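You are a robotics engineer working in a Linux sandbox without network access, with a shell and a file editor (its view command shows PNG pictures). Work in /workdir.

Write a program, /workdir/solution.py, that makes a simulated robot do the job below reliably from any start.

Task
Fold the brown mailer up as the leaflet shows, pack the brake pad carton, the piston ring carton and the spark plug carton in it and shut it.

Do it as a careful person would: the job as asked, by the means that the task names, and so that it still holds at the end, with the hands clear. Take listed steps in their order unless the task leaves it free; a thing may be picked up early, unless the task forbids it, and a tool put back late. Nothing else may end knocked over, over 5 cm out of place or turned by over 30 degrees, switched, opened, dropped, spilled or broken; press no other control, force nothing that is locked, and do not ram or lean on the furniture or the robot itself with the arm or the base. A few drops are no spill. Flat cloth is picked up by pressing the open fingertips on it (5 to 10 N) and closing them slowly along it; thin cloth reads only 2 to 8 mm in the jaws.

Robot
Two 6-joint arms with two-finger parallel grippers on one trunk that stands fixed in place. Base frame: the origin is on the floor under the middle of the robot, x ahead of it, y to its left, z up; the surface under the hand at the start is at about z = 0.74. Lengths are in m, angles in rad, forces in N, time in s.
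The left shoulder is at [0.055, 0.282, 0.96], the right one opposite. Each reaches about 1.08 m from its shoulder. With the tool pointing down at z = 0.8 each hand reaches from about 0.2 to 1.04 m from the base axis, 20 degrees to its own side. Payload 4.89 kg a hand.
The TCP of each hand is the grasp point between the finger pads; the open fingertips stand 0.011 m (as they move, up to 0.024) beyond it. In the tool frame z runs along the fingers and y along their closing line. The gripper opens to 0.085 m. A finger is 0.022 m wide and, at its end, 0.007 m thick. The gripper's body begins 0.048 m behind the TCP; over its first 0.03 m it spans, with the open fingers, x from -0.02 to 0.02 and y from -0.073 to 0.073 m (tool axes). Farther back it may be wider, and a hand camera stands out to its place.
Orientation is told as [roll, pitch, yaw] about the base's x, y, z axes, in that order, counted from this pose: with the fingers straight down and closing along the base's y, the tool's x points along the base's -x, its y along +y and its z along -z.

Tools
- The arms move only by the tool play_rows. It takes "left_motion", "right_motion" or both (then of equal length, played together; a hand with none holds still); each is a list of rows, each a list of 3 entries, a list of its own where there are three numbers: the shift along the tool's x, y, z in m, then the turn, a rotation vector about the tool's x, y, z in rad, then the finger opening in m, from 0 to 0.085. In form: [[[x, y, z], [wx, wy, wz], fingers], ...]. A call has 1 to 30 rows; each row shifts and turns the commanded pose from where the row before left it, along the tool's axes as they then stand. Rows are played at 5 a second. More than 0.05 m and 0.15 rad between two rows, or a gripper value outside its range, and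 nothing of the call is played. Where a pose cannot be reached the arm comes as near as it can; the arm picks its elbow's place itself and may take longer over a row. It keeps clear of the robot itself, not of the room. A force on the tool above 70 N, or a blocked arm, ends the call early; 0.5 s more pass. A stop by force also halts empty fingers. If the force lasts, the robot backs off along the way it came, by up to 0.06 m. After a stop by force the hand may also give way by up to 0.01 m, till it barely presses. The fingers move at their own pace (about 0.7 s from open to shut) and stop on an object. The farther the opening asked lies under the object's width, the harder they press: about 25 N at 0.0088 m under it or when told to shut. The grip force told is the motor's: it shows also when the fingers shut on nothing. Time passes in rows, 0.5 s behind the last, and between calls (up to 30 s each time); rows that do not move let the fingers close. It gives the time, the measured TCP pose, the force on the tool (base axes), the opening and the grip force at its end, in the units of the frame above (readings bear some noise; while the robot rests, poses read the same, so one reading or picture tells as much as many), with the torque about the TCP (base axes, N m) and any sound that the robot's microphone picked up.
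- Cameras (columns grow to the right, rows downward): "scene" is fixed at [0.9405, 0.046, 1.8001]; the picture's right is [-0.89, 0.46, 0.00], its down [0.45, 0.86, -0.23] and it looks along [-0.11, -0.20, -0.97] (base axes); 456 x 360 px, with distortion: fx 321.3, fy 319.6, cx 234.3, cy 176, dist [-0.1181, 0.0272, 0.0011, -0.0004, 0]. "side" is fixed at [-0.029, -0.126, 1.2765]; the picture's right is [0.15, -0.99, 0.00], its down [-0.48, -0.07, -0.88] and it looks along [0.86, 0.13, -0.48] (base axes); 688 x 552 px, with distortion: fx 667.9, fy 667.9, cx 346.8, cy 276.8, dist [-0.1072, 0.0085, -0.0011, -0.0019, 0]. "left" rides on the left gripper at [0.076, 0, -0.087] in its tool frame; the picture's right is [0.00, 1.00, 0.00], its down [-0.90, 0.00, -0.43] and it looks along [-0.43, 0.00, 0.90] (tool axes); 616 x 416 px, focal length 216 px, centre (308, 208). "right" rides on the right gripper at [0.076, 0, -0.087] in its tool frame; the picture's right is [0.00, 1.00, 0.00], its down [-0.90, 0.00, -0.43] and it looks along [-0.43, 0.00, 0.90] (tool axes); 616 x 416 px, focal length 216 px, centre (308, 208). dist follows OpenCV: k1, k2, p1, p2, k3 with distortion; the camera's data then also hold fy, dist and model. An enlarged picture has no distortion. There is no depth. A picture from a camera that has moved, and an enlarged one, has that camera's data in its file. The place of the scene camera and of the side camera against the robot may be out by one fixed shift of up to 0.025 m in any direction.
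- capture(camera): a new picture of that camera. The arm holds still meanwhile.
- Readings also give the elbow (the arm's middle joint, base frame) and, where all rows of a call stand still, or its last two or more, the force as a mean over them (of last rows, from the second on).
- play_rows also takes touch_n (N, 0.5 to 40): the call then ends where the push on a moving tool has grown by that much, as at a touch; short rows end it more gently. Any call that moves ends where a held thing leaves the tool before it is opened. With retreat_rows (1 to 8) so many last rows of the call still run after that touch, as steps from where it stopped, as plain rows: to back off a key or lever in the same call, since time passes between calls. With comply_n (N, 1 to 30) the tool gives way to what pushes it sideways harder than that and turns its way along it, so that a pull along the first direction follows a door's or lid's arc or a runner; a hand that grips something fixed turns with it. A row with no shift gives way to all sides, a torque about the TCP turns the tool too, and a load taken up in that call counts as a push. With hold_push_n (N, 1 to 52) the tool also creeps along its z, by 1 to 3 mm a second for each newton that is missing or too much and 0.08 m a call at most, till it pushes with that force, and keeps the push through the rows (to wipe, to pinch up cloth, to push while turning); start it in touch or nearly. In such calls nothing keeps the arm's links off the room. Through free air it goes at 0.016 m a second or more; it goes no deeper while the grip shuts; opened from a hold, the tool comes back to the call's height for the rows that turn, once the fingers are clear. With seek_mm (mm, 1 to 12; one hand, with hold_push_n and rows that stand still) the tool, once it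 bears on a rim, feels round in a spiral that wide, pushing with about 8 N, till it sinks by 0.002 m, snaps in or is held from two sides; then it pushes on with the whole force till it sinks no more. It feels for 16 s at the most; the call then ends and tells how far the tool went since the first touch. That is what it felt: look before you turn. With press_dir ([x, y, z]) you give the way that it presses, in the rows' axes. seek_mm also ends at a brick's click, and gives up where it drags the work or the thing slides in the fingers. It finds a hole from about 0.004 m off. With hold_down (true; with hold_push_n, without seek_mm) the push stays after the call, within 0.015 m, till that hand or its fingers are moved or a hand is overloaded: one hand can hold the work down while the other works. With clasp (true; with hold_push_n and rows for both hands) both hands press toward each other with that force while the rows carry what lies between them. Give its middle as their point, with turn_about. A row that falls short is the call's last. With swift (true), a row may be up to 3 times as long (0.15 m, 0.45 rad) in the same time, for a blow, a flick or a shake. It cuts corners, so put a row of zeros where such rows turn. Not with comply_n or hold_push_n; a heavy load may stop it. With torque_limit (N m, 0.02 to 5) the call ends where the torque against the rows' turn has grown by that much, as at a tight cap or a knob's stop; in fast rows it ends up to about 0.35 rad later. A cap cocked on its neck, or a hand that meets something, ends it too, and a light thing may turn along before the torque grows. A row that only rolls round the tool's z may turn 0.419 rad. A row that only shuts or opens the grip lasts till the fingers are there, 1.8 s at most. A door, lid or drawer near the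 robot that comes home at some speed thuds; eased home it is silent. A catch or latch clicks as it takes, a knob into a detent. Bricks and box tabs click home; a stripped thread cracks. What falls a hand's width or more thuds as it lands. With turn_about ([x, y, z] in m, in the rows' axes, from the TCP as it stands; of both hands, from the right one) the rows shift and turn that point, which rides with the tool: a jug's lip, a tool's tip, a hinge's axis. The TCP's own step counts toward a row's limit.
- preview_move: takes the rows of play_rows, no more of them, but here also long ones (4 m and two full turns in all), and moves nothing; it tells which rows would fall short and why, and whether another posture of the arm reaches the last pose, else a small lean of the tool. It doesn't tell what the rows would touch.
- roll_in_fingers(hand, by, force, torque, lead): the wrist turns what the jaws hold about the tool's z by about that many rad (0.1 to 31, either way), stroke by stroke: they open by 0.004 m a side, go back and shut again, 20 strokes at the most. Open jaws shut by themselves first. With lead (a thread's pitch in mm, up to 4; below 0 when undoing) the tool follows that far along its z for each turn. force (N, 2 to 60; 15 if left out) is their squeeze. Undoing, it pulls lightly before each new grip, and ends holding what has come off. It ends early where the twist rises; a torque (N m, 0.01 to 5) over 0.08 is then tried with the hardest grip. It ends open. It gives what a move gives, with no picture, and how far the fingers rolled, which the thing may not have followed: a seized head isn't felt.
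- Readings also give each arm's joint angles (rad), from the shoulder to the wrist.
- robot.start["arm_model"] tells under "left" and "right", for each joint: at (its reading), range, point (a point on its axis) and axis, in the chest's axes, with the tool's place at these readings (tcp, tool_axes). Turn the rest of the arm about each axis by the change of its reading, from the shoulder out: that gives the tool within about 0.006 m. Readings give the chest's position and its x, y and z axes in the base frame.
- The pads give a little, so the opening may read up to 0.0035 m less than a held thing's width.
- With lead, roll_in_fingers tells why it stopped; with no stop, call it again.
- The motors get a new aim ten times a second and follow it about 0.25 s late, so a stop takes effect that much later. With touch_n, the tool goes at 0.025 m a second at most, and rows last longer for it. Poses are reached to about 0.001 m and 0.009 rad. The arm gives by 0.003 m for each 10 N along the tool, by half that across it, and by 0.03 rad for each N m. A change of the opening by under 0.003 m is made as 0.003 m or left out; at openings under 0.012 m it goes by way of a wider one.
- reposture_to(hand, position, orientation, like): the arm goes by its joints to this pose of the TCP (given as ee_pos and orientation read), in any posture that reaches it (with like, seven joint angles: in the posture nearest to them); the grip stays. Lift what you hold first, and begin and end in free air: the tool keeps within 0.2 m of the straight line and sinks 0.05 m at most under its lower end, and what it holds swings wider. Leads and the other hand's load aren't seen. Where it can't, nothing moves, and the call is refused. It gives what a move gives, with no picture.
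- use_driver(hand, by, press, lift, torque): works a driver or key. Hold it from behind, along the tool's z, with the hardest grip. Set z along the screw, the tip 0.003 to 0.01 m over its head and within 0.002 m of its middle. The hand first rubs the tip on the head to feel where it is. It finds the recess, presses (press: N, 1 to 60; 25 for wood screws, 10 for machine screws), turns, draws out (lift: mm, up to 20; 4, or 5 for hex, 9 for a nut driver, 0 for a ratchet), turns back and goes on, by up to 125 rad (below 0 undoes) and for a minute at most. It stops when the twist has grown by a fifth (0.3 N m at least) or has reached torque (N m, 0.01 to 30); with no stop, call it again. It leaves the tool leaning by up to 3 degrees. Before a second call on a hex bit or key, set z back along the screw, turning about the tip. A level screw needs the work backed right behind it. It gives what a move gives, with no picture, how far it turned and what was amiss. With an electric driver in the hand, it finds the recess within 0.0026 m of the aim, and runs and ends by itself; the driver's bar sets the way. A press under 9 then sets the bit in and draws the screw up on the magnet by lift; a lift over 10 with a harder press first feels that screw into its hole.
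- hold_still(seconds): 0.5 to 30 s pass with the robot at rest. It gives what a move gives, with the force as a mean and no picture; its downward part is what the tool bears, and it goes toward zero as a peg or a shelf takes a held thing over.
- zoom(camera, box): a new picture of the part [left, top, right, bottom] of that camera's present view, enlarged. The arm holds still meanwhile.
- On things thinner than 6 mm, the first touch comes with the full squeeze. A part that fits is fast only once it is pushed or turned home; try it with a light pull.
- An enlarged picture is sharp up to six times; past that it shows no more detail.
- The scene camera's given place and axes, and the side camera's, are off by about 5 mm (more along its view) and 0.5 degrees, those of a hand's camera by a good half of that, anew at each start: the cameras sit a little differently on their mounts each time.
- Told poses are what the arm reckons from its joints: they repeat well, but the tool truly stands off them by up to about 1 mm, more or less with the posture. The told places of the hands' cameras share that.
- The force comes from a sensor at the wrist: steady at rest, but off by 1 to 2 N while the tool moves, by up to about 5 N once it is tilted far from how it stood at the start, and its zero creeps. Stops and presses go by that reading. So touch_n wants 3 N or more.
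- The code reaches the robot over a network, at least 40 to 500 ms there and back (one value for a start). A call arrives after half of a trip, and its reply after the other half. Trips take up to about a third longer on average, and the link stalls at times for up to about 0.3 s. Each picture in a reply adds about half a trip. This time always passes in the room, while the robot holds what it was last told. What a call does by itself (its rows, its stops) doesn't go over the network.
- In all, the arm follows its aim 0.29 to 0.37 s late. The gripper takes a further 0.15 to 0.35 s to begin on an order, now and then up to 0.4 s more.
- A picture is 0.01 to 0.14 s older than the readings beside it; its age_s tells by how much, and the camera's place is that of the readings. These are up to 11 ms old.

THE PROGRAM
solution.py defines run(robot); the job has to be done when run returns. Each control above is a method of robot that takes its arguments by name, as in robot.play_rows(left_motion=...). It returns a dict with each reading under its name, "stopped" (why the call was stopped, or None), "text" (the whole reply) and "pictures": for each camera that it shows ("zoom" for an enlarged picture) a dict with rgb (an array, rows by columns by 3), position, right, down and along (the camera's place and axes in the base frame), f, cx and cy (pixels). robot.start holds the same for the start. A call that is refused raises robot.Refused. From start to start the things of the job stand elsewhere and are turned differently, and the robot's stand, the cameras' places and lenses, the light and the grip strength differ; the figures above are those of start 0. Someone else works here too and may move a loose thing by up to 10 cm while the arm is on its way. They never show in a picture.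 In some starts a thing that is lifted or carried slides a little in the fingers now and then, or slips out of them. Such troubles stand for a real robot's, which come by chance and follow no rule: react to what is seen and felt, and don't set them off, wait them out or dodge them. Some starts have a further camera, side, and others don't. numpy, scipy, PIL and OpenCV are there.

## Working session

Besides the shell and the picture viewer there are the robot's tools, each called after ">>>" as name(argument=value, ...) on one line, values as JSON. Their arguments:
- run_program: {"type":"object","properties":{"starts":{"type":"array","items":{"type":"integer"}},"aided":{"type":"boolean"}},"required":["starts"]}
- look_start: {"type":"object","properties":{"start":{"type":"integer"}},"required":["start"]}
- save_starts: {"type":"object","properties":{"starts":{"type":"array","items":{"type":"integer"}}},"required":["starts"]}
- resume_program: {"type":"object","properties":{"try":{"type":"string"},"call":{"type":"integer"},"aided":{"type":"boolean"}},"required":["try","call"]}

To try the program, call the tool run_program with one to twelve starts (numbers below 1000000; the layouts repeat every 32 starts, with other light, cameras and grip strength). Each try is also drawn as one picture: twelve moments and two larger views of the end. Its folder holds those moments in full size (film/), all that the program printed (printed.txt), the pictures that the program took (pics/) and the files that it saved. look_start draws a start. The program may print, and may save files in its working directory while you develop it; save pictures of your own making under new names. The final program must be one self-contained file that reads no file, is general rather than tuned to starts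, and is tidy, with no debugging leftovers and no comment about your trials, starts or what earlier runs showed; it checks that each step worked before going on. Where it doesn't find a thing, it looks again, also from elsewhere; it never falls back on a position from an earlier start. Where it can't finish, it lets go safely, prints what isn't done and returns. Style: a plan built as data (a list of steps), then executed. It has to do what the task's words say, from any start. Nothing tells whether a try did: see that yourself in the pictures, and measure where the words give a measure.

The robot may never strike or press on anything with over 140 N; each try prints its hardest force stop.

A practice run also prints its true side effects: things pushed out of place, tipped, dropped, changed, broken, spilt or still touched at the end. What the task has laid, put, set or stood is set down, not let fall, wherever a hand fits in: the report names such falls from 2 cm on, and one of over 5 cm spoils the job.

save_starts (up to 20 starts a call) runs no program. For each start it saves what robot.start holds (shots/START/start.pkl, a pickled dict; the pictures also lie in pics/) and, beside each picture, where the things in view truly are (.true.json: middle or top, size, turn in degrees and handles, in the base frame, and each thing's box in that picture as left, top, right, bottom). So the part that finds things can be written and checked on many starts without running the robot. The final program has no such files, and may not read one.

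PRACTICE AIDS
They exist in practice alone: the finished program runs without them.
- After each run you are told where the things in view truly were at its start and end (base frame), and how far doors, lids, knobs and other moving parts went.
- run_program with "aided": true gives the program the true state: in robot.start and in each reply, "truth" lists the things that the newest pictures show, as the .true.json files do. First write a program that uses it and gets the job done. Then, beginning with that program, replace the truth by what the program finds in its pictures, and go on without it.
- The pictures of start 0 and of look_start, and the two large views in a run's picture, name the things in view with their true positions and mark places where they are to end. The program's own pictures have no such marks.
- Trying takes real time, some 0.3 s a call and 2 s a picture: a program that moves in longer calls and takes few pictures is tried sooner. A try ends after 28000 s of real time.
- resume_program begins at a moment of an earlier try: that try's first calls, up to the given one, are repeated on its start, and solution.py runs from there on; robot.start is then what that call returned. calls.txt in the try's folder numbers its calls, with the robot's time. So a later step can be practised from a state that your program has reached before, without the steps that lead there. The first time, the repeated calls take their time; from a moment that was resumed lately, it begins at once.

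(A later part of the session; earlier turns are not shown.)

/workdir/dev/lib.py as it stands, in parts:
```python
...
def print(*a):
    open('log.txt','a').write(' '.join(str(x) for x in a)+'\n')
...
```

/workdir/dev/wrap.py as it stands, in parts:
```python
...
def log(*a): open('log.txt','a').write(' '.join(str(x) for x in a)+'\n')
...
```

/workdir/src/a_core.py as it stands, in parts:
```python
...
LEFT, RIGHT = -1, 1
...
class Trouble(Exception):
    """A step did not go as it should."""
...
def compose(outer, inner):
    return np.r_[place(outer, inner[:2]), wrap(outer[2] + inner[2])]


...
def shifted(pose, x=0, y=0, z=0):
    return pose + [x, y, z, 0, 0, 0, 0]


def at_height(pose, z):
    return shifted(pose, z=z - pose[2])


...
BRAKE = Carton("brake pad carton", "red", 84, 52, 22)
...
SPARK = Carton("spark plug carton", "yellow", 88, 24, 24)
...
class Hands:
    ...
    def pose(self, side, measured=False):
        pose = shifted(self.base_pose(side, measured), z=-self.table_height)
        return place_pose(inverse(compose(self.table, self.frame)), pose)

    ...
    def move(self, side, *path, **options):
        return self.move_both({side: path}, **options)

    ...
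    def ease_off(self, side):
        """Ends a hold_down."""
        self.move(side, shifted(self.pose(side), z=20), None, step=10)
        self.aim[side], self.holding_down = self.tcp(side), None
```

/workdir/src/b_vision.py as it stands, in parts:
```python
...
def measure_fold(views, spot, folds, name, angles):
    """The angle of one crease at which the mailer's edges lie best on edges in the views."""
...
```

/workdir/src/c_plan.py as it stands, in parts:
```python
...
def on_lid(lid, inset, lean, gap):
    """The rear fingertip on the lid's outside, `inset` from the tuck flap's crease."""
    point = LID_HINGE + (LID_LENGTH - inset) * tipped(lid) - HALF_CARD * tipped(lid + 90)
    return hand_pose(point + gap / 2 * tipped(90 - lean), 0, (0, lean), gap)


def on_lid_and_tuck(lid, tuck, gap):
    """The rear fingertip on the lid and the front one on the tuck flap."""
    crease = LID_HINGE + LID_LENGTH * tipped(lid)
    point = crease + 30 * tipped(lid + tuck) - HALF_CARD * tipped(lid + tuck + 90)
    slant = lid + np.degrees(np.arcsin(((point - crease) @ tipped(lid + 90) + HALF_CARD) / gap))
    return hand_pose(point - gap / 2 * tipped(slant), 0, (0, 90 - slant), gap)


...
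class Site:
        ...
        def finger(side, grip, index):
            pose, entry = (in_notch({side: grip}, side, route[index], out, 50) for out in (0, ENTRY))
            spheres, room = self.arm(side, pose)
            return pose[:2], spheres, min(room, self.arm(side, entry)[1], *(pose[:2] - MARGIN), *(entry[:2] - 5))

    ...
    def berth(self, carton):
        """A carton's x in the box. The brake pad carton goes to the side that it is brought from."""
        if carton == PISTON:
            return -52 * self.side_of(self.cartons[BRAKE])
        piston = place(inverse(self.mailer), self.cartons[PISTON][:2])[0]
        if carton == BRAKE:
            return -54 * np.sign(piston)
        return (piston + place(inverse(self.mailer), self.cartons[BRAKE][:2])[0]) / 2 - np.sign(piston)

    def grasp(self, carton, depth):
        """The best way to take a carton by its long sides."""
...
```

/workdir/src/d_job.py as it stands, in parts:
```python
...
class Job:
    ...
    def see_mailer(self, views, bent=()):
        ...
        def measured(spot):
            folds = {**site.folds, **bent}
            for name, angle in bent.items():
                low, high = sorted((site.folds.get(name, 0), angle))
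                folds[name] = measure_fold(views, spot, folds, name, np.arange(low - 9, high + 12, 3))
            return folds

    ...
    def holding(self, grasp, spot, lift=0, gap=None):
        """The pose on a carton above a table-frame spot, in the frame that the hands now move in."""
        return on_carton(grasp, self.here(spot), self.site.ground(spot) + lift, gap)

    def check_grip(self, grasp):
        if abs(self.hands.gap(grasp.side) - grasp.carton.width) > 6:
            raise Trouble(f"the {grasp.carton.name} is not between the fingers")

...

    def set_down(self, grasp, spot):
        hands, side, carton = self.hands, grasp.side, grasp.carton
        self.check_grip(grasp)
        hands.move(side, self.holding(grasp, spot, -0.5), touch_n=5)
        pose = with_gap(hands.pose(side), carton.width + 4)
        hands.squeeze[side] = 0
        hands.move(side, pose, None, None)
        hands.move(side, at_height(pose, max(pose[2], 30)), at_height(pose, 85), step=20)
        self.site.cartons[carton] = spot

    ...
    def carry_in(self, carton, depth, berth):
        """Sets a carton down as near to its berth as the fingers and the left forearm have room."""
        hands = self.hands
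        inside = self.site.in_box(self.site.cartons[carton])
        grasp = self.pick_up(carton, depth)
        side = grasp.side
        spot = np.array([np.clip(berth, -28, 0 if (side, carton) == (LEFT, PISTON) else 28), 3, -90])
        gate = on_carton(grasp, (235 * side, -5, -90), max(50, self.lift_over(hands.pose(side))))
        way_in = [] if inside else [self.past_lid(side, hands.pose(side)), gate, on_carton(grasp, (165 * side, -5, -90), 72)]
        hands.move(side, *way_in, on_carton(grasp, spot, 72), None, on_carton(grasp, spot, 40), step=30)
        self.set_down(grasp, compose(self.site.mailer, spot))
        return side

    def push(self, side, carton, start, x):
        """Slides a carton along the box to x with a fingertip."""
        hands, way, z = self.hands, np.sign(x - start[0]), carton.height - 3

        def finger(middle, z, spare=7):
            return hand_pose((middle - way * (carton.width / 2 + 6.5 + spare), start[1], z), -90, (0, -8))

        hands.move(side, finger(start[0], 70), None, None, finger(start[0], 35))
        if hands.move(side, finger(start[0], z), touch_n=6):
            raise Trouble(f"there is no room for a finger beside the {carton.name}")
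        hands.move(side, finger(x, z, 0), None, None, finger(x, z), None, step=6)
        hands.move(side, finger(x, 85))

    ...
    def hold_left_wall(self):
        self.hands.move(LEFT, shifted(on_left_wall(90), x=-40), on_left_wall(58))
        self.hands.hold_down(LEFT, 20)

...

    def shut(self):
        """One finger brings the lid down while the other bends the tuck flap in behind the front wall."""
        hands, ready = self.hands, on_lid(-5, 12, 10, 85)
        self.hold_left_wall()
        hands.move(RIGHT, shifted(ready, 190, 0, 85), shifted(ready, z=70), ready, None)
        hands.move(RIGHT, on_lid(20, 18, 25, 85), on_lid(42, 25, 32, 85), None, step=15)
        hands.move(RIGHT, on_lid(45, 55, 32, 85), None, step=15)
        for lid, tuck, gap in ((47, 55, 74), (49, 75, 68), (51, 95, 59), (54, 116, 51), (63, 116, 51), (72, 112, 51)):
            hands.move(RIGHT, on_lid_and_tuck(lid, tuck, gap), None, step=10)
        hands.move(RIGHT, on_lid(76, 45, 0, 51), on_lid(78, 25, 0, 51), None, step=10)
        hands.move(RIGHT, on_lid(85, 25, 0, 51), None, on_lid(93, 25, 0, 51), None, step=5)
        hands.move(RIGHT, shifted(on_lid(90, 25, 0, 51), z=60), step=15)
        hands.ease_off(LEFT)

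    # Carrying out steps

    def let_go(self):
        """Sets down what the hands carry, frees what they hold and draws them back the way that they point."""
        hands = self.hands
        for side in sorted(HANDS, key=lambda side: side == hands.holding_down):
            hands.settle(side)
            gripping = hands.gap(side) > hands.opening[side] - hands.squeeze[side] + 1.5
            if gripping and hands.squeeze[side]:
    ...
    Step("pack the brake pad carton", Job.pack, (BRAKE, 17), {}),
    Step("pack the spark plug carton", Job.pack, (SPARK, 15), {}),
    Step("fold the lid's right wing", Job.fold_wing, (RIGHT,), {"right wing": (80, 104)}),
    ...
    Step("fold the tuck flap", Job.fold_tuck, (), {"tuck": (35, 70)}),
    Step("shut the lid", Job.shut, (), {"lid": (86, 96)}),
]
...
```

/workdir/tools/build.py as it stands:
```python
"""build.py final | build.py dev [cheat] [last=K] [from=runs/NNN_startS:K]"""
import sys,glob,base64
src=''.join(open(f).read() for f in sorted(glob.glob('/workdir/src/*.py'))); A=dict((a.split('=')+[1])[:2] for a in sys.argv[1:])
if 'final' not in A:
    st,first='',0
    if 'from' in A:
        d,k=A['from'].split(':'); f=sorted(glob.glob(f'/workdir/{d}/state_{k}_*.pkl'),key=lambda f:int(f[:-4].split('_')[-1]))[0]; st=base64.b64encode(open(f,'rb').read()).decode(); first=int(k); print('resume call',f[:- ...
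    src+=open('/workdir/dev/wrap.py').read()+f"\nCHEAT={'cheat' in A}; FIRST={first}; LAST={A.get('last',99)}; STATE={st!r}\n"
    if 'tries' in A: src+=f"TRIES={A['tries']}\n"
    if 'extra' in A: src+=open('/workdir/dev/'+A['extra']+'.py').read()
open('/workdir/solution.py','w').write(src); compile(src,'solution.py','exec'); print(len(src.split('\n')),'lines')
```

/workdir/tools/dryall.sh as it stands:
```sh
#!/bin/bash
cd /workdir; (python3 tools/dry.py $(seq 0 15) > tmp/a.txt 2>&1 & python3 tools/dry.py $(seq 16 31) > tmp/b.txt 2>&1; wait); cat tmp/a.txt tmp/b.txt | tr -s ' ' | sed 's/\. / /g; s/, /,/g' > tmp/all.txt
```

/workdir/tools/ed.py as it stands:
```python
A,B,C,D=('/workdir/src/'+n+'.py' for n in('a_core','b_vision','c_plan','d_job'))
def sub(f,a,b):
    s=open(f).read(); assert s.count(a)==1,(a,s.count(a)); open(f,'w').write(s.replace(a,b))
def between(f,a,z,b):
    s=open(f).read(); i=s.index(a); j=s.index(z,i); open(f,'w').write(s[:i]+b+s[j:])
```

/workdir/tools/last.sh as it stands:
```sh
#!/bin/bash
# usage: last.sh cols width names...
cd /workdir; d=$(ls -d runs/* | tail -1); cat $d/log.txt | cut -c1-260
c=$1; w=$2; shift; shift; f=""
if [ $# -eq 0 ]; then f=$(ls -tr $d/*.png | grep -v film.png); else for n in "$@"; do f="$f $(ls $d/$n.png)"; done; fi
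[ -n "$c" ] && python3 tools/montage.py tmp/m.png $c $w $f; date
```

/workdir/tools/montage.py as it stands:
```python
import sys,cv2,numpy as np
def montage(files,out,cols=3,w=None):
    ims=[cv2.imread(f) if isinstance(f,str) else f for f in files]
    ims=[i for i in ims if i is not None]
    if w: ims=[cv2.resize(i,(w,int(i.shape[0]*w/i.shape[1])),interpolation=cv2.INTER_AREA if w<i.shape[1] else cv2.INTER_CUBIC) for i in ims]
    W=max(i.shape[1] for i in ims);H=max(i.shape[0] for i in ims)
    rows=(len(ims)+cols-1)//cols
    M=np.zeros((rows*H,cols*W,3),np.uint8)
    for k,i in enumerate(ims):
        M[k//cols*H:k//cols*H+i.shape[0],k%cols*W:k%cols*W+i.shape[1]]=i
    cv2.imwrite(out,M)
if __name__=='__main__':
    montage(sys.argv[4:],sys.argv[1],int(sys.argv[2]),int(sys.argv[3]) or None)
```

```bash
cd /workdir && cat > tmp/e.py <<'E'
exec(open('/workdir/tools/ed.py').read())
sub(D,'''                folds[name] = measure_fold(views, spot, folds, name, np.arange(low - 9, high + 12, 3))
''','''                seen = measure_fold(views, spot, folds, name, np.arange(low - 9, high + 12, 3))
                folds[name] = 90 if name.endswith("wall") and abs(seen - 90) < 9 else seen
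''')
sub(D,'np.sign(x - start[0]), carton.height - 3','np.sign(x - start[0]), carton.height - 2')
sub(D,'''        hands.move(side, finger(x, z, 0), None, None, finger(x, z), None, step=6)
''','''        hands.move(side, finger(x, z, 0), None, None, finger(x, z + 5, 2), None, step=6)
''')
sub(D,'''    def set_down(self, grasp, spot):
        hands, side, carton = self.hands, grasp.side, grasp.carton
        self.check_grip(grasp)
        hands.move(side, self.holding(grasp, spot, -0.5), touch_n=5)
''','''    def set_down(self, grasp, spot, lowest=0):
        hands, side, carton, down = self.hands, grasp.side, grasp.carton, self.holding(grasp, spot, -0.5)
        self.check_grip(grasp)
        hands.move(side, at_height(down, max(down[2], lowest)), touch_n=5)
''')
sub(D,'''        self.set_down(grasp, compose(self.site.mailer, spot))
''','''        self.set_down(grasp, compose(self.site.mailer, spot), BRAKE.height - 2 if carton == SPARK else 0)
''')
sub(D,'(SPARK, 15)','(SPARK, 10)')
sub(C,'return -52 * self','return -51 * self'); sub(C,'return -54 * np','return -53 * np')
between(D,'    def shut(self):','    # Carrying out','''    def shut(self):
        """One finger brings the lid down while the other bends the tuck flap in behind the front wall."""
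        hands, slope = self.hands, self.site.folds.get("lid", 0)
        self.hold_left_wall()
        if slope < 65:
            ready = on_lid(-5, 12, 10, 85)
            hands.move(RIGHT, shifted(ready, 190, 0, 85), shifted(ready, z=70), ready, None)
            hands.move(RIGHT, on_lid(20, 18, 25, 85), on_lid(42, 25, 32, 85), None, on_lid(45, 55, 32, 85), None, step=15)
            for lid, tuck, gap in ((47, 55, 74), (49, 75, 68), (51, 95, 59), (54, 116, 51), (63, 116, 51), (72, 112, 51)):
                hands.move(RIGHT, on_lid_and_tuck(lid, tuck, gap), None, step=10)
        else:
            hands.move(RIGHT, on_lid(slope - 30, 45, 0, 51), on_lid(slope - 10, 45, 0, 51))
        hands.move(RIGHT, *(on_lid(lid, inset, 0, 51) for lid, inset in ((76, 45), (78, 25), (85, 25), (94, 25))), touch_n=9)
        hands.move(RIGHT, at_height(hands.pose(RIGHT), 125), step=15)
        hands.ease_off(LEFT)

''')
E
python3 tmp/e.py; python3 tools/dry.py 4 2>&1 | tail -3; python3 tools/build.py dev from=runs/051_start4:9
cat > tools/brief.sh <<'E'
#!/bin/bash
# brief.sh NNN : steps and troubles of a batch
cd /workdir; n=${1:-$(ls -d runs/* | tail -1 | cut -c6-8)}
for d in runs/${n}_*; do echo "--- $d"; grep -E '^(!!|==)|>>' $d/log.txt | grep -vE '>> (touch|LEFT-TOOL.{13,15}|heard: click(, click)?)$' | awk -v W=${W:-150} '/^==/{if(t||0){print substr($0,1,W)};t=0;l=$0;next}{print substr($0,1,W); if(/^!!/)t=1}END{print substr(l,1,W+20)}' | head -${N:-14}; done; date
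E
chmod +x tools/brief.sh
```

```text
  #48 t124 stand_by:1065<check:1461 mailer 2
  #57 t150 stand_by:1065<check:1461 q7 25 mailer 2
    park yellow->[680. 230.] slide[(-120, 122, 0, 0), (120, 122, 0, 0)]->[420.  73.   0.] | calls 189 time 437 cpu 7
resume call 136
1620 lines
```

>>> resume_program(try="051_start4", call=136, aided=true)

```text
start 4: the program ran to its end; ended at 655 s after 153 calls; force stops 0; side effects: none; picture: runs/054_start4/film.png
truly, at the start (base frame, m): brown mailer middle [0.633, -0.188, 0.741], turned -47.0 degrees; brake pad carton middle [0.471, 0.099, 0.751], turned 166.0 degrees; brown mailer inside top [0.636, -0.185, 0.743], turned -47.0 degrees; piston ring carton middle [0.753, 0.129, 0.749], turned 156.0 degrees; spark plug carton middle [0.861, -0.26, 0.752], turned -55.0 degrees; brown mailer left back ear middle [0.611, -0.043, 0.741], turned to 0.0 degrees (shut 90.0, open 0.0); brown mailer left inner wall middle [0.507, -0.054, 0.741], turned to 0.0 degrees (shut 90.0, open 0.0); brown mailer left lid wing middle [0.684, 0.007, 0.741], turned to 0.0 degrees (shut 90.0, open 0.0); brown mailer front wall middle [0.571, -0.247, 0.741], turned to 0.0 degrees (shut 90.0, open 0.0); brown mailer left wall top middle [0.527, -0.076, 0.741], turned to 0.0 degrees (shut 90.0, open 0.0); brown mailer left outer wall middle [0.547, -0.097, 0.741], turned to -0.0 degrees (shut 90.0, open 0.0); brown mailer right front ear middle [0.655, -0.334, 0.741], turned to -0.0 degrees (shut 90.0, open 0.0); brown mailer left front ear middle [0.489, -0.158, 0.741], turned to -0.0 degrees (shut 90.0, open 0.0); brown mailer right outer wall middle [0.719, -0.279, 0.741], turned to -0.0 degrees (shut 90.0, open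 0.0); brown mailer right wall top middle [0.74, -0.301, 0.741], turned to 0.0 degrees (shut 90.0, open 0.0); brown mailer lid middle [0.756, -0.072, 0.741], turned to -0.0 degrees (shut 90.0, open 0.0)
truly, at the end (base frame, m): brown mailer middle [0.606, -0.221, 0.741], turned -44.0 degrees; brake pad carton middle [0.567, -0.18, 0.754], turned -135.0 degrees; brown mailer inside top [0.609, -0.218, 0.743], turned -44.0 degrees; piston ring carton middle [0.64, -0.253, 0.752], turned 135.0 degrees; spark plug carton middle [0.603, -0.217, 0.755], turned -135.0 degrees; brown mailer right wall top middle [0.674, -0.287, 0.795], turned to 88.8 degrees (shut 90.0, open 0.0); brown mailer left wall top middle [0.538, -0.154, 0.794], turned to 90.6 degrees (shut 90.0, open 0.0); brown mailer right outer wall middle [0.677, -0.29, 0.768], turned to 89.5 degrees (shut 90.0, open 0.0); brown mailer left outer wall middle [0.536, -0.152, 0.768], turned to 89.5 degrees (shut 90.0, open 0.0); brown mailer right lid wing middle [0.668, -0.282, 0.773], turned to 89.6 degrees (shut 90.0, open 0.0); brown mailer right inner wall middle [0.672, -0.285, 0.769], turned to 90.4 degrees (shut 90.0, open 0.0); brown mailer left lid wing middle [0.544, -0.16, 0.773], turned to 91.0 degrees (shut 90.0, open 0.0); brown mailer left inner wall middle [0.541, -0.157, 0.768], turned to 88.6 degrees (shut 90.0, open 0.0); brown mailer lid middle [0.607, -0.22, 0.792], turned to 91.3 degrees (shut 90.0, open 0.0); brown mailer back wall middle [0.647, -0.179, 0.768], turned to 91.0 degrees (shut 90.0, open 0.0); mailer leaflet middle [1.092, -0.232, 0.873], turned -41.0 degrees
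truly, parts that move: brown mailer left back ear turns from 90 (shut) to 0 (open) degrees: 0 at the start, 0 to 89.5 on the way, 89.5 at the end; brown mailer left inner wall turns from 90 (shut) to 0 (open) degrees: 0 at the start, 0 to 88.6 on the way, 88.6 at the end; brown mailer left lid wing turns from 90 (shut) to 0 (open) degrees: 0 at the start, 0 to 172 on the way, 91 at the end; brown mailer front wall turns from 90 (shut) to 0 (open) degrees: 0 at the start, 0 to 89.5 on the way, 89.4 at the end; brown mailer left wall top turns from 90 (shut) to 0 (open) degrees: 0 at the start, 0 to 90.8 on the way, 90.6 at the end; brown mailer left outer wall turns from 90 (shut) to 0 (open) degrees: -0 at the start, -0 to 90.5 on the way, 89.5 at the end; brown mailer right front ear turns from 90 (shut) to 0 (open) degrees: -0 at the start, -0 to 89.5 on the way, 89.5 at the end; brown mailer left front ear turns from 90 (shut) to 0 (open) degrees: -0 at the start, -0 to 90 on the way, 89.5 at the end
Stopped: the crease of the lid panel stands at 97 degrees.
Not done: shut the lid.
```

```bash
cd /workdir && tools/last.sh 2>/dev/null | grep -vE 'stand_by|pick_up|fold_|hold_|view_of|take_|pinch|let_go' | cut -c1-170
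```

```text
  cartons#138 blue err 0,0,-0
#143 carry_in L 1,3,43.5 F0,0,0 g54.9/29N | pis@0,2,180z48
#144 set_down L 1,3,7.6 F1,-0,2 g55.2/28N | pis@0,2,180z12 >> touch
#145 set_down L 1,3,7.8 F0,-0,2 g59.9 | 
#146 set_down L 1,2,84.7 F0,0,0 g59.9 | 
  see#148 err -2.9,-1.0,0.2 -> 129 LO=86(90) RO=85(90)
  cartons#148 blue err 1,-1,0
#149 push L -38,1,35.8 F0,-0,1 g0.0 | 
#150 push L -38,1,16.4 F-0,0,1 g0.0 | 
#151 push L 14,1,21.4 F0,1,1 g0.0 | pis@50,2,180z12
#152 push L 9,1,85.2 F-0,0,1 g0.0 | 
  see#154 err -2.9,-0.4,0.2 -> 132 LO=86(90) RO=85(90)
  cartons#154 blue err 0,-2,-0
  see#157 err 0.3,-0.9,0.4 -> 262 LO=86(90) RO=85(90)
== 9 pack the piston ring carton #136-157 t360 F=89 B=89 LFE=90 RFE=90 LBE=90 RBE=90 LO=90 LT=91 LI=88 RO=90 RT=89 RI=90 LW=9 @-0,1,-0
  cartons#159 red err -1,2,0
#164 carry_in L -29,2,45.3 F0,0,-1 g52.1/32N | bra@-30,2,-90z53
#165 set_down L -28,2,7.9 F-0,-0,-1 g52.1/32N | bra@-29,3,-90z15
#166 set_down L -29,2,7.9 F-0,0,1 g56.3 | 
#167 set_down L -28,2,85.3 F-0,1,0 g56.3 | 
  see#169 err -2.9,-0.3,0.2 -> 130 LO=86(90) RO=85(90)
  cartons#169 blue err 0,-1,-1 red err 1,-0,-0
#170 push L 14,1,35.7 F0,0,1 g0.0 | 
#171 push L 14,1,20.3 F-0,-0,1 g0.0 | 
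#172 push L -19,1,25.8 F-0,0,0 g0.0 | bra@-54,2,-90z14
#173 push L -14,1,85.1 F-1,0,0 g0.0 | 
  see#175 err -3.2,-0.4,0.2 -> 129 LO=86(90) RO=85(90)
  cartons#175 blue err 0,-2,-1 red err 1,-1,1
  see#178 err -0.1,-0.9,0.4 -> 262 LO=86(90) RO=85(90)
== 10 pack the brake pad carton #157-178 t400 F=89 B=89 LFE=90 RFE=90 LBE=90 RBE=90 LO=90 LT=91 LI=88 RO=90 RT=89 RI=90 LW=9 @0,1,-0
  cartons#180 yellow err 0,1,0
#185 carry_in R -6,2,54.8 F0,-1,0 g24.1/31N | spa@-6,2,-90z53
#186 set_down R -6,2,20.6 F1,-1,0 g24.1/32N | spa@-6,2,-90z19
#187 set_down R -6,2,20.7 F1,-1,0 g28.0 | spa@-6,2,-90z15
#188 set_down R -6,2,86.1 F1,-1,1 g28.0 | 
  see#190 err -3.2,-0.2,0.3 -> 133 LO=86(90) RO=85(90)
  cartons#190 blue err -0,-1,0 red err 1,0,1 yellow err -1,-1,0
  see#193 err 0.0,-0.8,0.4 -> 281 LO=86(90) RO=85(90)
== 11 pack the spark plug carton #178-193 t428 F=89 B=89 LFE=90 RFE=90 LBE=90 RBE=90 LO=90 LT=91 LI=88 RO=90 RT=89 RI=90 LW=9 @-0,1,-0
  see#202 err 0.6,-0.5,0.2 -> 254 LO=86(90) RO=85(90) RW=93(90)
== 12 fold the lid's right wing #193-202 t452 F=89 B=90 LFE=90 RFE=90 LBE=90 RBE=90 LO=90 LT=91 LI=88 RO=90 RT=89 RI=90 LW=9 RW=90 @-1,1,-0
  see#211 err -0.0,-0.6,0.2 -> 283 LO=86(90) RO=85(90) RW=93(90) LW=96(91)
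== 13 fold the lid's left wing #202-211 t476 F=89 B=90 LFE=90 RFE=90 LBE=90 RBE=90 LO=90 LT=91 LI=88 RO=90 RT=89 RI=90 LW=91 RW=90 @0,1,-0
#222 ease_off L -103,-9,62.6 F-0,1,2 g50.1 ERR-0,0,-11 |  >> LEFT-TOOL row 3 (left h
#223 ease_off L -102,-9,73.6 F-1,0,1 g50.1 R 40,-4,218.5 F2,-5,1 g59.9 | 
  see#226 err 0.6,0.8,-0.1 -> 264 LO=86(90) RO=85(90) RW=93(90) LW=96(91) T=57(51)
== 14 fold the tuck flap #211-226 t510 F=90 B=90 T=51 LFE=90 RFE=90 LBE=90 RBE=90 LO=90 LT=91 LI=88 RO=90 RT=89 RI=90 LW=91 RW=90 @-1,-1,0
#229 shut R -1,28,164.3 F-0,1,1 g84.8 | 
#230 shut R -0,-17,121.4 F-0,2,4 g85.1 | Lid=39
#231 shut R -0,-20,113.8 F-2,1,4 g74.8 | Lid=43 T=61
#232 shut R -0,-19,105.6 F1,1,1 g69.7 | Lid=48 T=75
#233 shut R -0,-18,100.0 F0,-2,4 g59.9 | Lid=50 T=95
#234 shut R 0,-15,93.0 F0,-5,4 g52.1/4N | Lid=55 T=114
#235 shut R -0,-20,81.4 F1,-4,3 g52.1 | Lid=63
#236 shut R 0,-25,68.0 F1,-5,3 g51.5 | Lid=72 T=111
#237 shut R -0,-54,52.6 F1,0,8 g51.5 ERR-0,1,3 | Lid=91 T=89
#238 shut R 0,-55,124.8 F0,-0,-0 g51.2 | 
#239 ease_off L -103,-11,62.2 F-1,1,2 g49.6 ERR0,0,-10 |  >> LEFT-TOOL row 3 (left h
#240 ease_off L -103,-11,71.9 F-1,1,1 g49.6 R -0,-55,125.2 F1,-1,1 g51.2 | 
  see#243 err 0.6,-1.1,-0.5 -> 362 LO=86(90) RO=85(90) RW=93(90) LW=96(91) T=57(89) Lid=97(91)
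!! Trouble the crease of the lid panel stands at 97 degrees
  see#248 err 0.6,-1.3,-0.5 -> 341 LO=86(90) RO=85(90) RW=93(90) LW=96(91) T=57(89) Lid=97(91)
#251 shut R -1,-34,60.5 F0,-0,0 g51.2 | 
#252 shut R -1,-53,52.8 F0,0,6 g51.5 ERR-1,2,3 | 
#253 shut R -1,-54,125.7 F1,0,-1 g51.2 | 
#254 ease_off L -103,-10,64.4 F-1,1,1 g50.4 ERR0,-0,-9 |  >> LEFT-TOOL row 3 (left h
#255 ease_off L -103,-11,73.8 F-0,1,1 g50.7 R -0,-55,125.1 F1,-0,-0 g51.2 | 
  see#258 err 0.1,-0.5,-0.5 -> 350 LO=86(90) RO=85(90) RW=93(90) LW=96(91) T=57(88) Lid=97(91)
!! Trouble the crease of the lid panel stands at 97 degrees
  see#263 err 0.3,-0.6,-0.5 -> 358 LO=86(90) RO=85(90) RW=93(90) LW=96(91) T=57(88) Lid=97(91)
#266 shut R -1,-36,59.7 F1,-0,1 g51.2 | 
#267 shut R -0,-55,53.2 F1,-0,6 g51.5 ERR-0,-0,3 | 
#268 shut R -1,-55,125.7 F0,0,-0 g51.2 | 
#269 ease_off L -103,-9,64.6 F-0,1,2 g50.4 ERR-0,0,-9 |  >> LEFT-TOOL row 3 (left h
#270 ease_off L -103,-10,73.0 F-1,1,2 g50.4 R -1,-55,125.5 F0,-0,-1 g51.2 | 
  see#273 err 0.3,-0.4,-0.5 -> 368 LO=86(90) RO=85(90) RW=93(90) LW=96(91) T=57(88) Lid=97(91)
!! Trouble the crease of the lid panel stands at 97 degrees
  see#278 err 0.6,-0.4,-0.5 -> 365 LO=86(90) RO=85(90) RW=93(90) LW=96(91) T=57(88) Lid=97(91)
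#281 shut R 0,-36,58.9 F1,-0,1 g50.7 | 
#282 shut R -0,-55,52.8 F1,0,7 g51.2 ERR-0,-0,3 | 
#283 shut R 1,-56,124.9 F1,0,-0 g50.7 | 
#284 ease_off L -103,-10,64.7 F-0,1,1 g49.6 ERR-0,-0,-9 | 
  see#287 err 0.6,-0.6,-0.5 -> 369 LO=86(90) RO=85(90) RW=93(90) LW=96(91) T=57(88) Lid=97(91)
!! Trouble the crease of the lid panel stands at 97 degrees
== 15 shut the lid #226-287 t649 F=89 B=91 Lid=91 T=88 LFE=90 RFE=90 LBE=90 RBE=90 LO=90 LT=91 LI=89 RO=90 RT=89 RI=90 LW=91 RW=90 @-1,1,0
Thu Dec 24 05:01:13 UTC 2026
```

```bash
cd /workdir && cat > tmp/e.py <<'E'
exec(open('/workdir/tools/ed.py').read())
sub(D,'''        hands.move(RIGHT, at_height(hands.pose(RIGHT), 125), step=15)
        hands.ease_off(LEFT)
''','''        height = hands.pose(RIGHT, measured=True)[2]
        hands.move(RIGHT, at_height(hands.pose(RIGHT), 125), step=15)
        hands.ease_off(LEFT)
        if height > 56:
            raise Trouble("the lid does not go all the way down")
        self.site.folds["tuck"] = 90
''')
sub(D,'{"lid": (86, 96)}','{"lid": (85, 100)}')
E
python3 tmp/e.py; ls runs/054_start4/film | tail -4; python3 -c "
import cv2; im=cv2.imread('runs/054_start4/film.png'); print(im.shape); h=im.shape[0]; cv2.imwrite('tmp/m.png',im[int(h*.58):])"; tools/dryall.sh >/dev/null 2>&1; grep -vE 'stand_by.*mailer 2$|^[0-9]|calls' tmp/all.txt | head -20; python3 tools/build.py dev tries=2
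```

```text
08_552s.png
09_586s.png
10_653s.png
11_655s.png
(1000, 1280, 3)
 #15 t33 pick_up:1114<park:1134 reach 26 fixed 11 mailer 28
 #16 t34 pick_up:1117<park:1134 reach 26 fixed 12 mailer 32
 #13 t33 slide:1145<<lambda>:61 reach 13 fixed 29
 #34 t68 slide:1152<<lambda>:61 fixed 11 mailer 15
 #35 t70 slide:1157<<lambda>:61 fixed 11 mailer 2
 #34 t67 slide:1152<<lambda>:61 q7 31 fixed 12 mailer 14
 #35 t69 slide:1157<<lambda>:61 q7 31 fixed 12 mailer 3
 #139 t320 pick_up:1105<carry_in:1353 reach 14
 #143 t325 pick_up:1119<carry_in:1353 reach 15
 #144 t330 carry_in:1358<pack:1381 reach 15 mailer 29 carton 30
 #18 t39 park:1136<<lambda>:62 fixed 12 carton 35
 #19 t40 set_down:1125<park:1137 fixed 12 carton 32
 #20 t41 set_down:1128<park:1137 fixed 12 carton 31
 #21 t43 set_down:1129<park:1137 fixed 12 carton 32
 #155 t359 pick_up:1105<carry_in:1353 reach 8
 #156 t360 pick_up:1113<carry_in:1353 reach 10
 #157 t361 pick_up:1114<carry_in:1353 reach 11
 #158 t362 pick_up:1117<carry_in:1353 reach 11
 #159 t364 pick_up:1119<carry_in:1353 reach 9
 #160 t369 carry_in:1358<pack:1381 reach 9 mailer 27 carton 28
1625 lines
```

View /workdir/tmp/m.png

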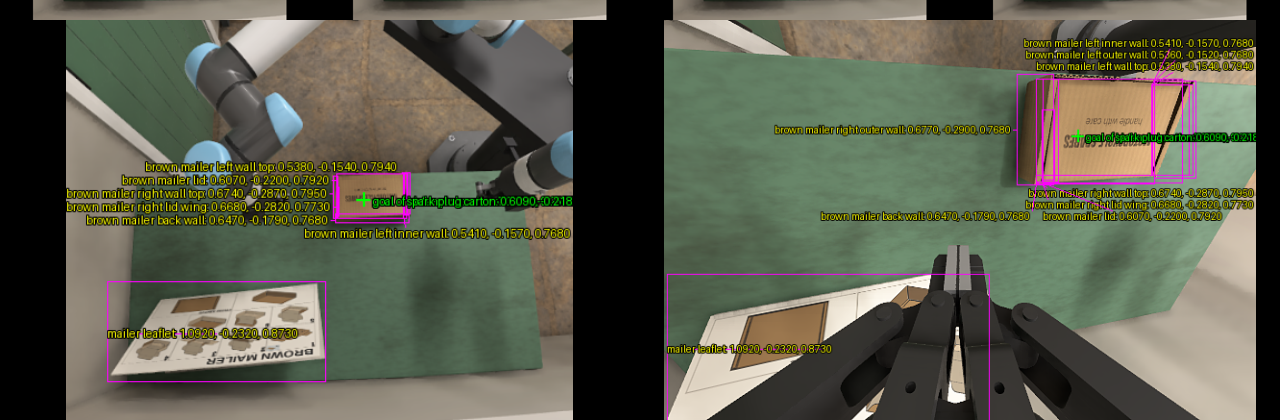

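>>> run_program(starts=[0,6,10,30], aided=true)

```text
start 0: the program ran to its end; ended at 565 s after 289 calls; force stops 0; side effects: none; picture: runs/055_start0/film.png
truly, at the start (base frame, m): brown mailer middle [0.65, -0.071, 0.741], turned -64.0 degrees; brake pad carton middle [0.593, 0.181, 0.751], turned 7.0 degrees; brown mailer inside top [0.653, -0.07, 0.743], turned -64.0 degrees; piston ring carton middle [0.832, 0.18, 0.749], turned -100.0 degrees; spark plug carton middle [0.953, -0.205, 0.752], turned 57.0 degrees; brown mailer right inner wall middle [0.729, -0.237, 0.741], turned to 0.0 degrees (shut 90.0, open 0.0); brown mailer right wall top middle [0.716, -0.211, 0.741], turned to 0.0 degrees (shut 90.0, open 0.0); brown mailer right outer wall middle [0.704, -0.184, 0.741], turned to -0.0 degrees (shut 90.0, open 0.0); brown mailer right front ear middle [0.626, -0.217, 0.741], turned to -0.0 degrees (shut 90.0, open 0.0); brown mailer left inner wall middle [0.57, 0.095, 0.741], turned to 0.0 degrees (shut 90.0, open 0.0); brown mailer right back ear middle [0.778, -0.144, 0.741], turned to 0.0 degrees (shut 90.0, open 0.0); brown mailer left back ear middle [0.673, 0.074, 0.741], turned to 0.0 degrees (shut 90.0, open 0.0); brown mailer left wall top middle [0.583, 0.068, 0.741], turned to 0.0 degrees (shut 90.0, open 0.0); brown mailer left lid wing middle [0.758, 0.098, 0.741], turned to 0.0 degrees (shut 90.0, open 0.0); brown mailer left outer wall middle [0.596, 0.041, 0.741], turned to -0.0 degrees (shut 90.0, open 0.0); brown mailer front wall middle [0.573, -0.108, 0.741], turned to 0.0 degrees (shut 90.0, open 0.0)
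truly, at the end (base frame, m): brown mailer middle [0.62, -0.087, 0.741], turned -45.0 degrees; brake pad carton middle [0.583, -0.047, 0.754], turned 44.0 degrees; brown mailer inside top [0.623, -0.085, 0.743], turned -45.0 degrees; piston ring carton middle [0.657, -0.123, 0.752], turned -45.0 degrees; spark plug carton middle [0.62, -0.086, 0.755], turned 45.0 degrees; brown mailer right wall top middle [0.687, -0.155, 0.794], turned to 94.2 degrees (shut 90.0, open 0.0); brown mailer left wall top middle [0.553, -0.02, 0.795], turned to 87.5 degrees (shut 90.0, open 0.0); brown mailer right back ear middle [0.71, -0.132, 0.766], turned to 89.5 degrees (shut 90.0, open 0.0); brown mailer left back ear middle [0.576, 0.003, 0.766], turned to 89.5 degrees (shut 90.0, open 0.0); brown mailer right outer wall middle [0.69, -0.157, 0.768], turned to 89.5 degrees (shut 90.0, open 0.0); brown mailer left outer wall middle [0.551, -0.018, 0.768], turned to 89.5 degrees (shut 90.0, open 0.0); brown mailer right lid wing middle [0.681, -0.149, 0.773], turned to 90.2 degrees (shut 90.0, open 0.0); brown mailer left lid wing middle [0.559, -0.026, 0.773], turned to 90.5 degrees (shut 90.0, open 0.0); brown mailer right inner wall middle [0.685, -0.152, 0.768], turned to 85.0 degrees (shut 90.0, open 0.0); brown mailer left inner wall middle [0.556, -0.023, 0.769], turned to 91.7 degrees (shut 90.0, open 0.0); brown mailer right front ear middle [0.664, -0.178, 0.767], turned to 89.5 degrees (shut 90.0, open 0.0)
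truly, parts that move: brown mailer right inner wall turns from 90 (shut) to 0 (open) degrees: 0 at the start, 0 to 106.9 on the way, 85 at the end; brown mailer right wall top turns from 90 (shut) to 0 (open) degrees: 0 at the start, -0.7 to 99.2 on the way, 94.2 at the end; brown mailer right outer wall turns from 90 (shut) to 0 (open) degrees: -0 at the start, -0 to 90.5 on the way, 89.5 at the end; brown mailer right front ear turns from 90 (shut) to 0 (open) degrees: -0 at the start, -2.2 to 164 on the way, 89.5 at the end; brown mailer left inner wall turns from 90 (shut) to 0 (open) degrees: 0 at the start, 0 to 108.4 on the way, 91.7 at the end; brown mailer right back ear turns from 90 (shut) to 0 (open) degrees: 0 at the start, -64.4 to 162.6 on the way, 89.5 at the end; brown mailer left back ear turns from 90 (shut) to 0 (open) degrees: 0 at the start, -64.4 to 160.5 on the way, 89.5 at the end; brown mailer left wall top turns from 90 (shut) to 0 (open) degrees: 0 at the start, 0 to 96.5 on the way, 87.5 at the end
Stopped: the crease of the lid panel stands at 84 degrees.
Not done: shut the lid.

start 6: the program ran to its end; ended at 529 s after 305 calls; force stops 0; side effects: none; picture: runs/055_start6/film.png
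truly, at the start (base frame, m): brown mailer middle [0.726, -0.133, 0.741], turned 170.0 degrees; brake pad carton middle [0.756, 0.178, 0.751], turned 97.0 degrees; brown mailer inside top [0.725, -0.137, 0.743], turned 170.0 degrees; piston ring carton middle [0.557, 0.032, 0.749], turned 37.0 degrees; spark plug carton middle [0.936, -0.385, 0.752], turned -56.0 degrees; brown mailer right lid wing middle [0.592, -0.284, 0.741], turned to 0.0 degrees (shut 90.0, open 0.0); brown mailer tuck flap middle [0.684, -0.379, 0.741], turned to -0.0 degrees (shut 90.0, open 0.0); brown mailer right back ear middle [0.592, -0.196, 0.741], turned to 0.0 degrees (shut 90.0, open 0.0); brown mailer lid middle [0.697, -0.3, 0.741], turned to -0.0 degrees (shut 90.0, open 0.0); brown mailer back wall middle [0.711, -0.217, 0.741], turned to -0.0 degrees (shut 90.0, open 0.0); brown mailer right wall top middle [0.573, -0.107, 0.741], turned to 0.0 degrees (shut 90.0, open 0.0); brown mailer right inner wall middle [0.544, -0.102, 0.741], turned to 0.0 degrees (shut 90.0, open 0.0); brown mailer right outer wall middle [0.602, -0.112, 0.741], turned to -0.0 degrees (shut 90.0, open 0.0); brown mailer left lid wing middle [0.802, -0.319, 0.741], turned to 0.0 degrees (shut 90.0, open 0.0); brown mailer left back ear middle [0.831, -0.236, 0.741], turned to 0.0 degrees (shut 90.0, open 0.0); brown mailer right front ear middle [0.621, -0.03, 0.741], turned to -0.0 degrees (shut 90.0, open 0.0)
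truly, at the end (base frame, m): brown mailer middle [0.591, -0.136, 0.742], turned -47.0 degrees; brake pad carton middle [0.787, 0.211, 0.751], turned 45.0 degrees; brown mailer inside top [0.594, -0.134, 0.743], turned -47.0 degrees; piston ring carton middle [0.628, 0.264, 0.749], turned -135.0 degrees; spark plug carton middle [0.936, -0.385, 0.752], turned -56.0 degrees; brown mailer left back ear middle [0.572, 0.01, 0.742], turned to -0.0 degrees (shut 90.0, open 0.0); brown mailer left outer wall middle [0.507, -0.044, 0.742], turned to 0.0 degrees (shut 90.0, open 0.0); brown mailer left wall top middle [0.487, -0.022, 0.742], turned to 0.0 degrees (shut 90.0, open 0.0); brown mailer left inner wall middle [0.467, 0.0, 0.742], turned to 0.0 degrees (shut 90.0, open 0.0); brown mailer back wall middle [0.654, -0.078, 0.742], turned to -0.0 degrees (shut 90.0, open 0.0); brown mailer left lid wing middle [0.646, 0.058, 0.742], turned to -0.0 degrees (shut 90.0, open 0.0); brown mailer left front ear middle [0.447, -0.104, 0.742], turned to 0.0 degrees (shut 90.0, open 0.0); brown mailer lid middle [0.716, -0.022, 0.742], turned to 0.0 degrees (shut 90.0, open 0.0); brown mailer front wall middle [0.528, -0.194, 0.741], turned to -0.1 degrees (shut 90.0, open 0.0); brown mailer right outer wall middle [0.676, -0.228, 0.742], turned to -0.0 degrees (shut 90.0, open 0.0); brown mailer right wall top middle [0.696, -0.25, 0.742], turned to 0.1 degrees (shut 90.0, open 0.0)
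truly, parts that move: brown mailer right lid wing turns from 90 (shut) to 0 (open) degrees: 0 at the start, 0 to 0 on the way, 0 at the end; brown mailer tuck flap turns from 90 (shut) to 0 (open) degrees: -0 at the start, -0 to 0.1 on the way, 0.1 at the end; brown mailer right back ear turns from 90 (shut) to 0 (open) degrees: 0 at the start, 0 to 0.1 on the way, 0 at the end; brown mailer lid turns from 90 (shut) to 0 (open) degrees: -0 at the start, -0 to 0.1 on the way, 0 at the end; brown mailer back wall turns from 90 (shut) to 0 (open) degrees: -0 at the start, -0 to -0 on the way, -0 at the end; brown mailer right wall top turns from 90 (shut) to 0 (open) degrees: 0 at the start, 0 to 0.1 on the way, 0.1 at the end; brown mailer right inner wall turns from 90 (shut) to 0 (open) degrees: 0 at the start, 0 to 0.1 on the way, 0.1 at the end; brown mailer right outer wall turns from 90 (shut) to 0 (open) degrees: -0 at the start, -0 to -0 on the way, -0 at the end
Stopped: the mailer does not come to lie at the table's edge.
Not done: slide the mailer to the table's edge; raise the back wall; crease the back wall; raise the front wall; fold in the right ears; fold in the left ears; roll the left wall over and lock it; roll the right wall over and lock it; pack the piston ring carton; pack the brake pad carton; pack the spark plug carton; fold the lid's right wing; fold the lid's left wing; fold the tuck flap; shut the lid.

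start 10: the program ran to its end; ended at 609 s after 279 calls; force stops 0; side effects: none; picture: runs/055_start10/film.png
truly, at the start (base frame, m): brown mailer middle [0.708, -0.182, 0.741], turned -38.0 degrees; brake pad carton middle [0.749, 0.196, 0.751], turned 172.0 degrees; brown mailer inside top [0.71, -0.179, 0.743], turned -38.0 degrees; piston ring carton middle [0.695, 0.091, 0.749], turned 23.0 degrees; spark plug carton middle [0.952, -0.235, 0.752], turned -48.0 degrees; brown mailer front wall middle [0.655, -0.249, 0.741], turned to 0.0 degrees (shut 90.0, open 0.0); brown mailer right front ear middle [0.751, -0.323, 0.741], turned to -0.0 degrees (shut 90.0, open 0.0); brown mailer left front ear middle [0.561, -0.174, 0.741], turned to -0.0 degrees (shut 90.0, open 0.0); brown mailer right outer wall middle [0.806, -0.26, 0.741], turned to -0.0 degrees (shut 90.0, open 0.0); brown mailer left inner wall middle [0.563, -0.068, 0.741], turned to 0.0 degrees (shut 90.0, open 0.0); brown mailer left back ear middle [0.665, -0.041, 0.741], turned to 0.0 degrees (shut 90.0, open 0.0); brown mailer left lid wing middle [0.73, 0.018, 0.741], turned to 0.0 degrees (shut 90.0, open 0.0); brown mailer right wall top middle [0.829, -0.278, 0.741], turned to 0.0 degrees (shut 90.0, open 0.0); brown mailer left outer wall middle [0.61, -0.105, 0.741], turned to -0.0 degrees (shut 90.0, open 0.0); brown mailer left wall top middle [0.586, -0.086, 0.741], turned to 0.0 degrees (shut 90.0, open 0.0); brown mailer right inner wall middle [0.853, -0.296, 0.741], turned to 0.0 degrees (shut 90.0, open 0.0)
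truly, at the end (base frame, m): brown mailer middle [0.603, -0.216, 0.741], turned -46.0 degrees; brake pad carton middle [0.566, -0.176, 0.754], turned -135.0 degrees; brown mailer inside top [0.606, -0.213, 0.743], turned -46.0 degrees; piston ring carton middle [0.64, -0.249, 0.752], turned 135.0 degrees; spark plug carton middle [0.602, -0.209, 0.755], turned -136.0 degrees; brown mailer right wall top middle [0.67, -0.284, 0.794], turned to 93.4 degrees (shut 90.0, open 0.0); brown mailer left wall top middle [0.537, -0.148, 0.795], turned to 89.9 degrees (shut 90.0, open 0.0); brown mailer right back ear middle [0.693, -0.261, 0.766], turned to 89.5 degrees (shut 90.0, open 0.0); brown mailer left back ear middle [0.56, -0.125, 0.766], turned to 89.5 degrees (shut 90.0, open 0.0); brown mailer right outer wall middle [0.672, -0.286, 0.768], turned to 89.5 degrees (shut 90.0, open 0.0); brown mailer left outer wall middle [0.534, -0.145, 0.768], turned to 89.5 degrees (shut 90.0, open 0.0); brown mailer right lid wing middle [0.664, -0.278, 0.773], turned to 90.8 degrees (shut 90.0, open 0.0); brown mailer right inner wall middle [0.667, -0.281, 0.768], turned to 85.8 degrees (shut 90.0, open 0.0); brown mailer left lid wing middle [0.542, -0.154, 0.773], turned to 91.1 degrees (shut 90.0, open 0.0); brown mailer left inner wall middle [0.539, -0.151, 0.768], turned to 89.4 degrees (shut 90.0, open 0.0); brown mailer right front ear middle [0.646, -0.307, 0.767], turned to 89.5 degrees (shut 90.0, open 0.0)
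truly, parts that move: brown mailer front wall turns from 90 (shut) to 0 (open) degrees: 0 at the start, -3.1 to 135.4 on the way, 89.2 at the end; brown mailer right front ear turns from 90 (shut) to 0 (open) degrees: -0 at the start, -2 to 163.4 on the way, 89.5 at the end; brown mailer left front ear turns from 90 (shut) to 0 (open) degrees: -0 at the start, -2 to 172 on the way, 89.5 at the end; brown mailer right outer wall turns from 90 (shut) to 0 (open) degrees: -0 at the start, -0 to 90.5 on the way, 89.5 at the end; brown mailer left inner wall turns from 90 (shut) to 0 (open) degrees: 0 at the start, 0 to 108.2 on the way, 89.4 at the end; brown mailer left back ear turns from 90 (shut) to 0 (open) degrees: 0 at the start, -59.6 to 162.4 on the way, 89.5 at the end; brown mailer left lid wing turns from 90 (shut) to 0 (open) degrees: 0 at the start, 0 to 172 on the way, 91.1 at the end; brown mailer right wall top turns from 90 (shut) to 0 (open) degrees: 0 at the start, -0.7 to 98.9 on the way, 93.4 at the end
Stopped: the crease of the lid panel stands at 84 degrees.
Not done: shut the lid.

start 30: the program ran to its end; ended at 488 s after 301 calls; force stops 0; side effects: none; picture: runs/055_start30/film.png
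truly, at the start (base frame, m): brown mailer middle [0.77, -0.094, 0.742], turned -52.0 degrees; brake pad carton middle [0.623, 0.278, 0.751], turned -91.0 degrees; brown mailer inside top [0.773, -0.092, 0.743], turned -52.0 degrees; piston ring carton middle [0.845, 0.239, 0.749], turned -5.0 degrees; spark plug carton middle [1.026, -0.235, 0.752], turned -133.0 degrees; brown mailer front wall middle [0.703, -0.146, 0.741], turned to 0.0 degrees (shut 90.0, open 0.0); brown mailer left front ear middle [0.63, -0.05, 0.742], turned to 0.0 degrees (shut 90.0, open 0.0); brown mailer right front ear middle [0.777, -0.241, 0.741], turned to -0.0 degrees (shut 90.0, open 0.0); brown mailer left inner wall middle [0.658, 0.052, 0.742], turned to 0.0 degrees (shut 90.0, open 0.0); brown mailer left wall top middle [0.676, 0.029, 0.742], turned to -0.0 degrees (shut 90.0, open 0.0); brown mailer left outer wall middle [0.694, 0.005, 0.742], turned to 0.0 degrees (shut 90.0, open 0.0); brown mailer right outer wall middle [0.846, -0.193, 0.742], turned to 0.0 degrees (shut 90.0, open 0.0); brown mailer left back ear middle [0.763, 0.053, 0.742], turned to 0.0 degrees (shut 90.0, open 0.0); brown mailer right wall top middle [0.865, -0.217, 0.742], turned to -0.0 degrees (shut 90.0, open 0.0); brown mailer right inner wall middle [0.882, -0.24, 0.742], turned to -0.0 degrees (shut 90.0, open 0.0); brown mailer left lid wing middle [0.841, 0.094, 0.742], turned to 0.0 degrees (shut 90.0, open 0.0)
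truly, at the end (base frame, m): brown mailer middle [0.619, -0.025, 0.742], turned -42.0 degrees; brake pad carton middle [0.663, 0.371, 0.751], turned 45.0 degrees; brown mailer inside top [0.622, -0.022, 0.743], turned -42.0 degrees; piston ring carton middle [0.845, 0.239, 0.749], turned -5.0 degrees; spark plug carton middle [1.026, -0.235, 0.752], turned -133.0 degrees; brown mailer left back ear middle [0.585, 0.118, 0.742], turned to 0.1 degrees (shut 90.0, open 0.0); brown mailer left outer wall middle [0.526, 0.058, 0.742], turned to -0.0 degrees (shut 90.0, open 0.0); brown mailer left wall top middle [0.503, 0.078, 0.742], turned to 0.0 degrees (shut 90.0, open 0.0); brown mailer left inner wall middle [0.482, 0.097, 0.742], turned to 0.0 degrees (shut 90.0, open 0.0); brown mailer left lid wing middle [0.653, 0.173, 0.741], turned to -0.0 degrees (shut 90.0, open 0.0); brown mailer back wall middle [0.676, 0.039, 0.742], turned to -0.0 degrees (shut 90.0, open 0.0); brown mailer left front ear middle [0.473, -0.008, 0.742], turned to 0.1 degrees (shut 90.0, open 0.0); brown mailer lid middle [0.732, 0.102, 0.741], turned to 0.0 degrees (shut 90.0, open 0.0); brown mailer right outer wall middle [0.713, -0.108, 0.742], turned to 0.0 degrees (shut 90.0, open 0.0); brown mailer right wall top middle [0.735, -0.128, 0.742], turned to -0.0 degrees (shut 90.0, open 0.0); brown mailer right back ear middle [0.766, -0.042, 0.742], turned to 0.0 degrees (shut 90.0, open 0.0)
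truly, parts that move: brown mailer front wall turns from 90 (shut) to 0 (open) degrees: 0 at the start, 0 to 0 on the way, -0 at the end; brown mailer left front ear turns from 90 (shut) to 0 (open) degrees: 0 at the start, 0 to 0.1 on the way, 0.1 at the end; brown mailer right front ear turns from 90 (shut) to 0 (open) degrees: -0 at the start, -0 to -0 on the way, 0 at the end; brown mailer left inner wall turns from 90 (shut) to 0 (open) degrees: 0 at the start, 0 to 0 on the way, 0 at the end; brown mailer left wall top turns from 90 (shut) to 0 (open) degrees: -0 at the start, -0 to -0 on the way, 0 at the end; brown mailer left outer wall turns from 90 (shut) to 0 (open) degrees: 0 at the start, 0 to 0 on the way, -0 at the end; brown mailer right outer wall turns from 90 (shut) to 0 (open) degrees: 0 at the start, 0 to 0 on the way, 0 at the end; brown mailer left back ear turns from 90 (shut) to 0 (open) degrees: 0 at the start, 0 to 0.1 on the way, 0.1 at the end
Stopped: the mailer does not come to lie at the table's edge.
Not done: slide the mailer to the table's edge; raise the back wall; crease the back wall; raise the front wall; fold in the right ears; fold in the left ears; roll the left wall over and lock it; roll the right wall over and lock it; pack the piston ring carton; pack the brake pad carton; pack the spark plug carton; fold the lid's right wing; fold the lid's left wing; fold the tuck flap; shut the lid.
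```

```bash
cd /workdir && tools/brief.sh
```

```text
--- runs/055_start0
!! Trouble the crease of the lid panel stands at 84 degrees
!! Trouble the crease of the lid panel stands at 84 degrees
== 15 shut the lid #254-287 t560 F=89 B=91 Lid=91 T=88 LFE=90 RFE=90 LBE=90 RBE=90 LO=90 LT=88 LI=92 RO=90 RT=94 RI=85 LW=90 RW=90 @-0,-0,0
== 15 shut the lid #254-287 t560 F=89 B=91 Lid=91 T=88 LFE=90 RFE=90 LBE=90 RBE=90 LO=90 LT=88 LI=92 RO=90 RT=94 RI=85 LW=90 RW=90 @-0,-0,0
--- runs/055_start10
!! Trouble the crease of the lid panel stands at 84 degrees
!! Trouble the crease of the lid panel stands at 84 degrees
== 15 shut the lid #244-277 t604 F=89 B=91 Lid=91 T=88 LFE=90 RFE=90 LBE=90 RBE=90 LO=90 LT=90 LI=89 RO=90 RT=93 RI=86 LW=91 RW=91 @1,-0,-0
== 15 shut the lid #244-277 t604 F=89 B=91 Lid=91 T=88 LFE=90 RFE=90 LBE=90 RBE=90 LO=90 LT=90 LI=89 RO=90 RT=93 RI=86 LW=91 RW=91 @1,-0,-0
--- runs/055_start30
!! Trouble the mailer does not come to lie at the table's edge
!! Trouble the mailer does not come to lie at the table's edge
== 1 slide the mailer to the table's edge #7-300 t485 @-0,-0,-0
== 1 slide the mailer to the table's edge #7-300 t485 @-0,-0,-0
--- runs/055_start6
!! Trouble the mailer does not come to lie at the table's edge
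!! Trouble the mailer does not come to lie at the table's edge
== 1 slide the mailer to the table's edge #7-304 t525 @-0,-0,0
== 1 slide the mailer to the table's edge #7-304 t525 @-0,-0,0
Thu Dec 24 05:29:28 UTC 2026
```

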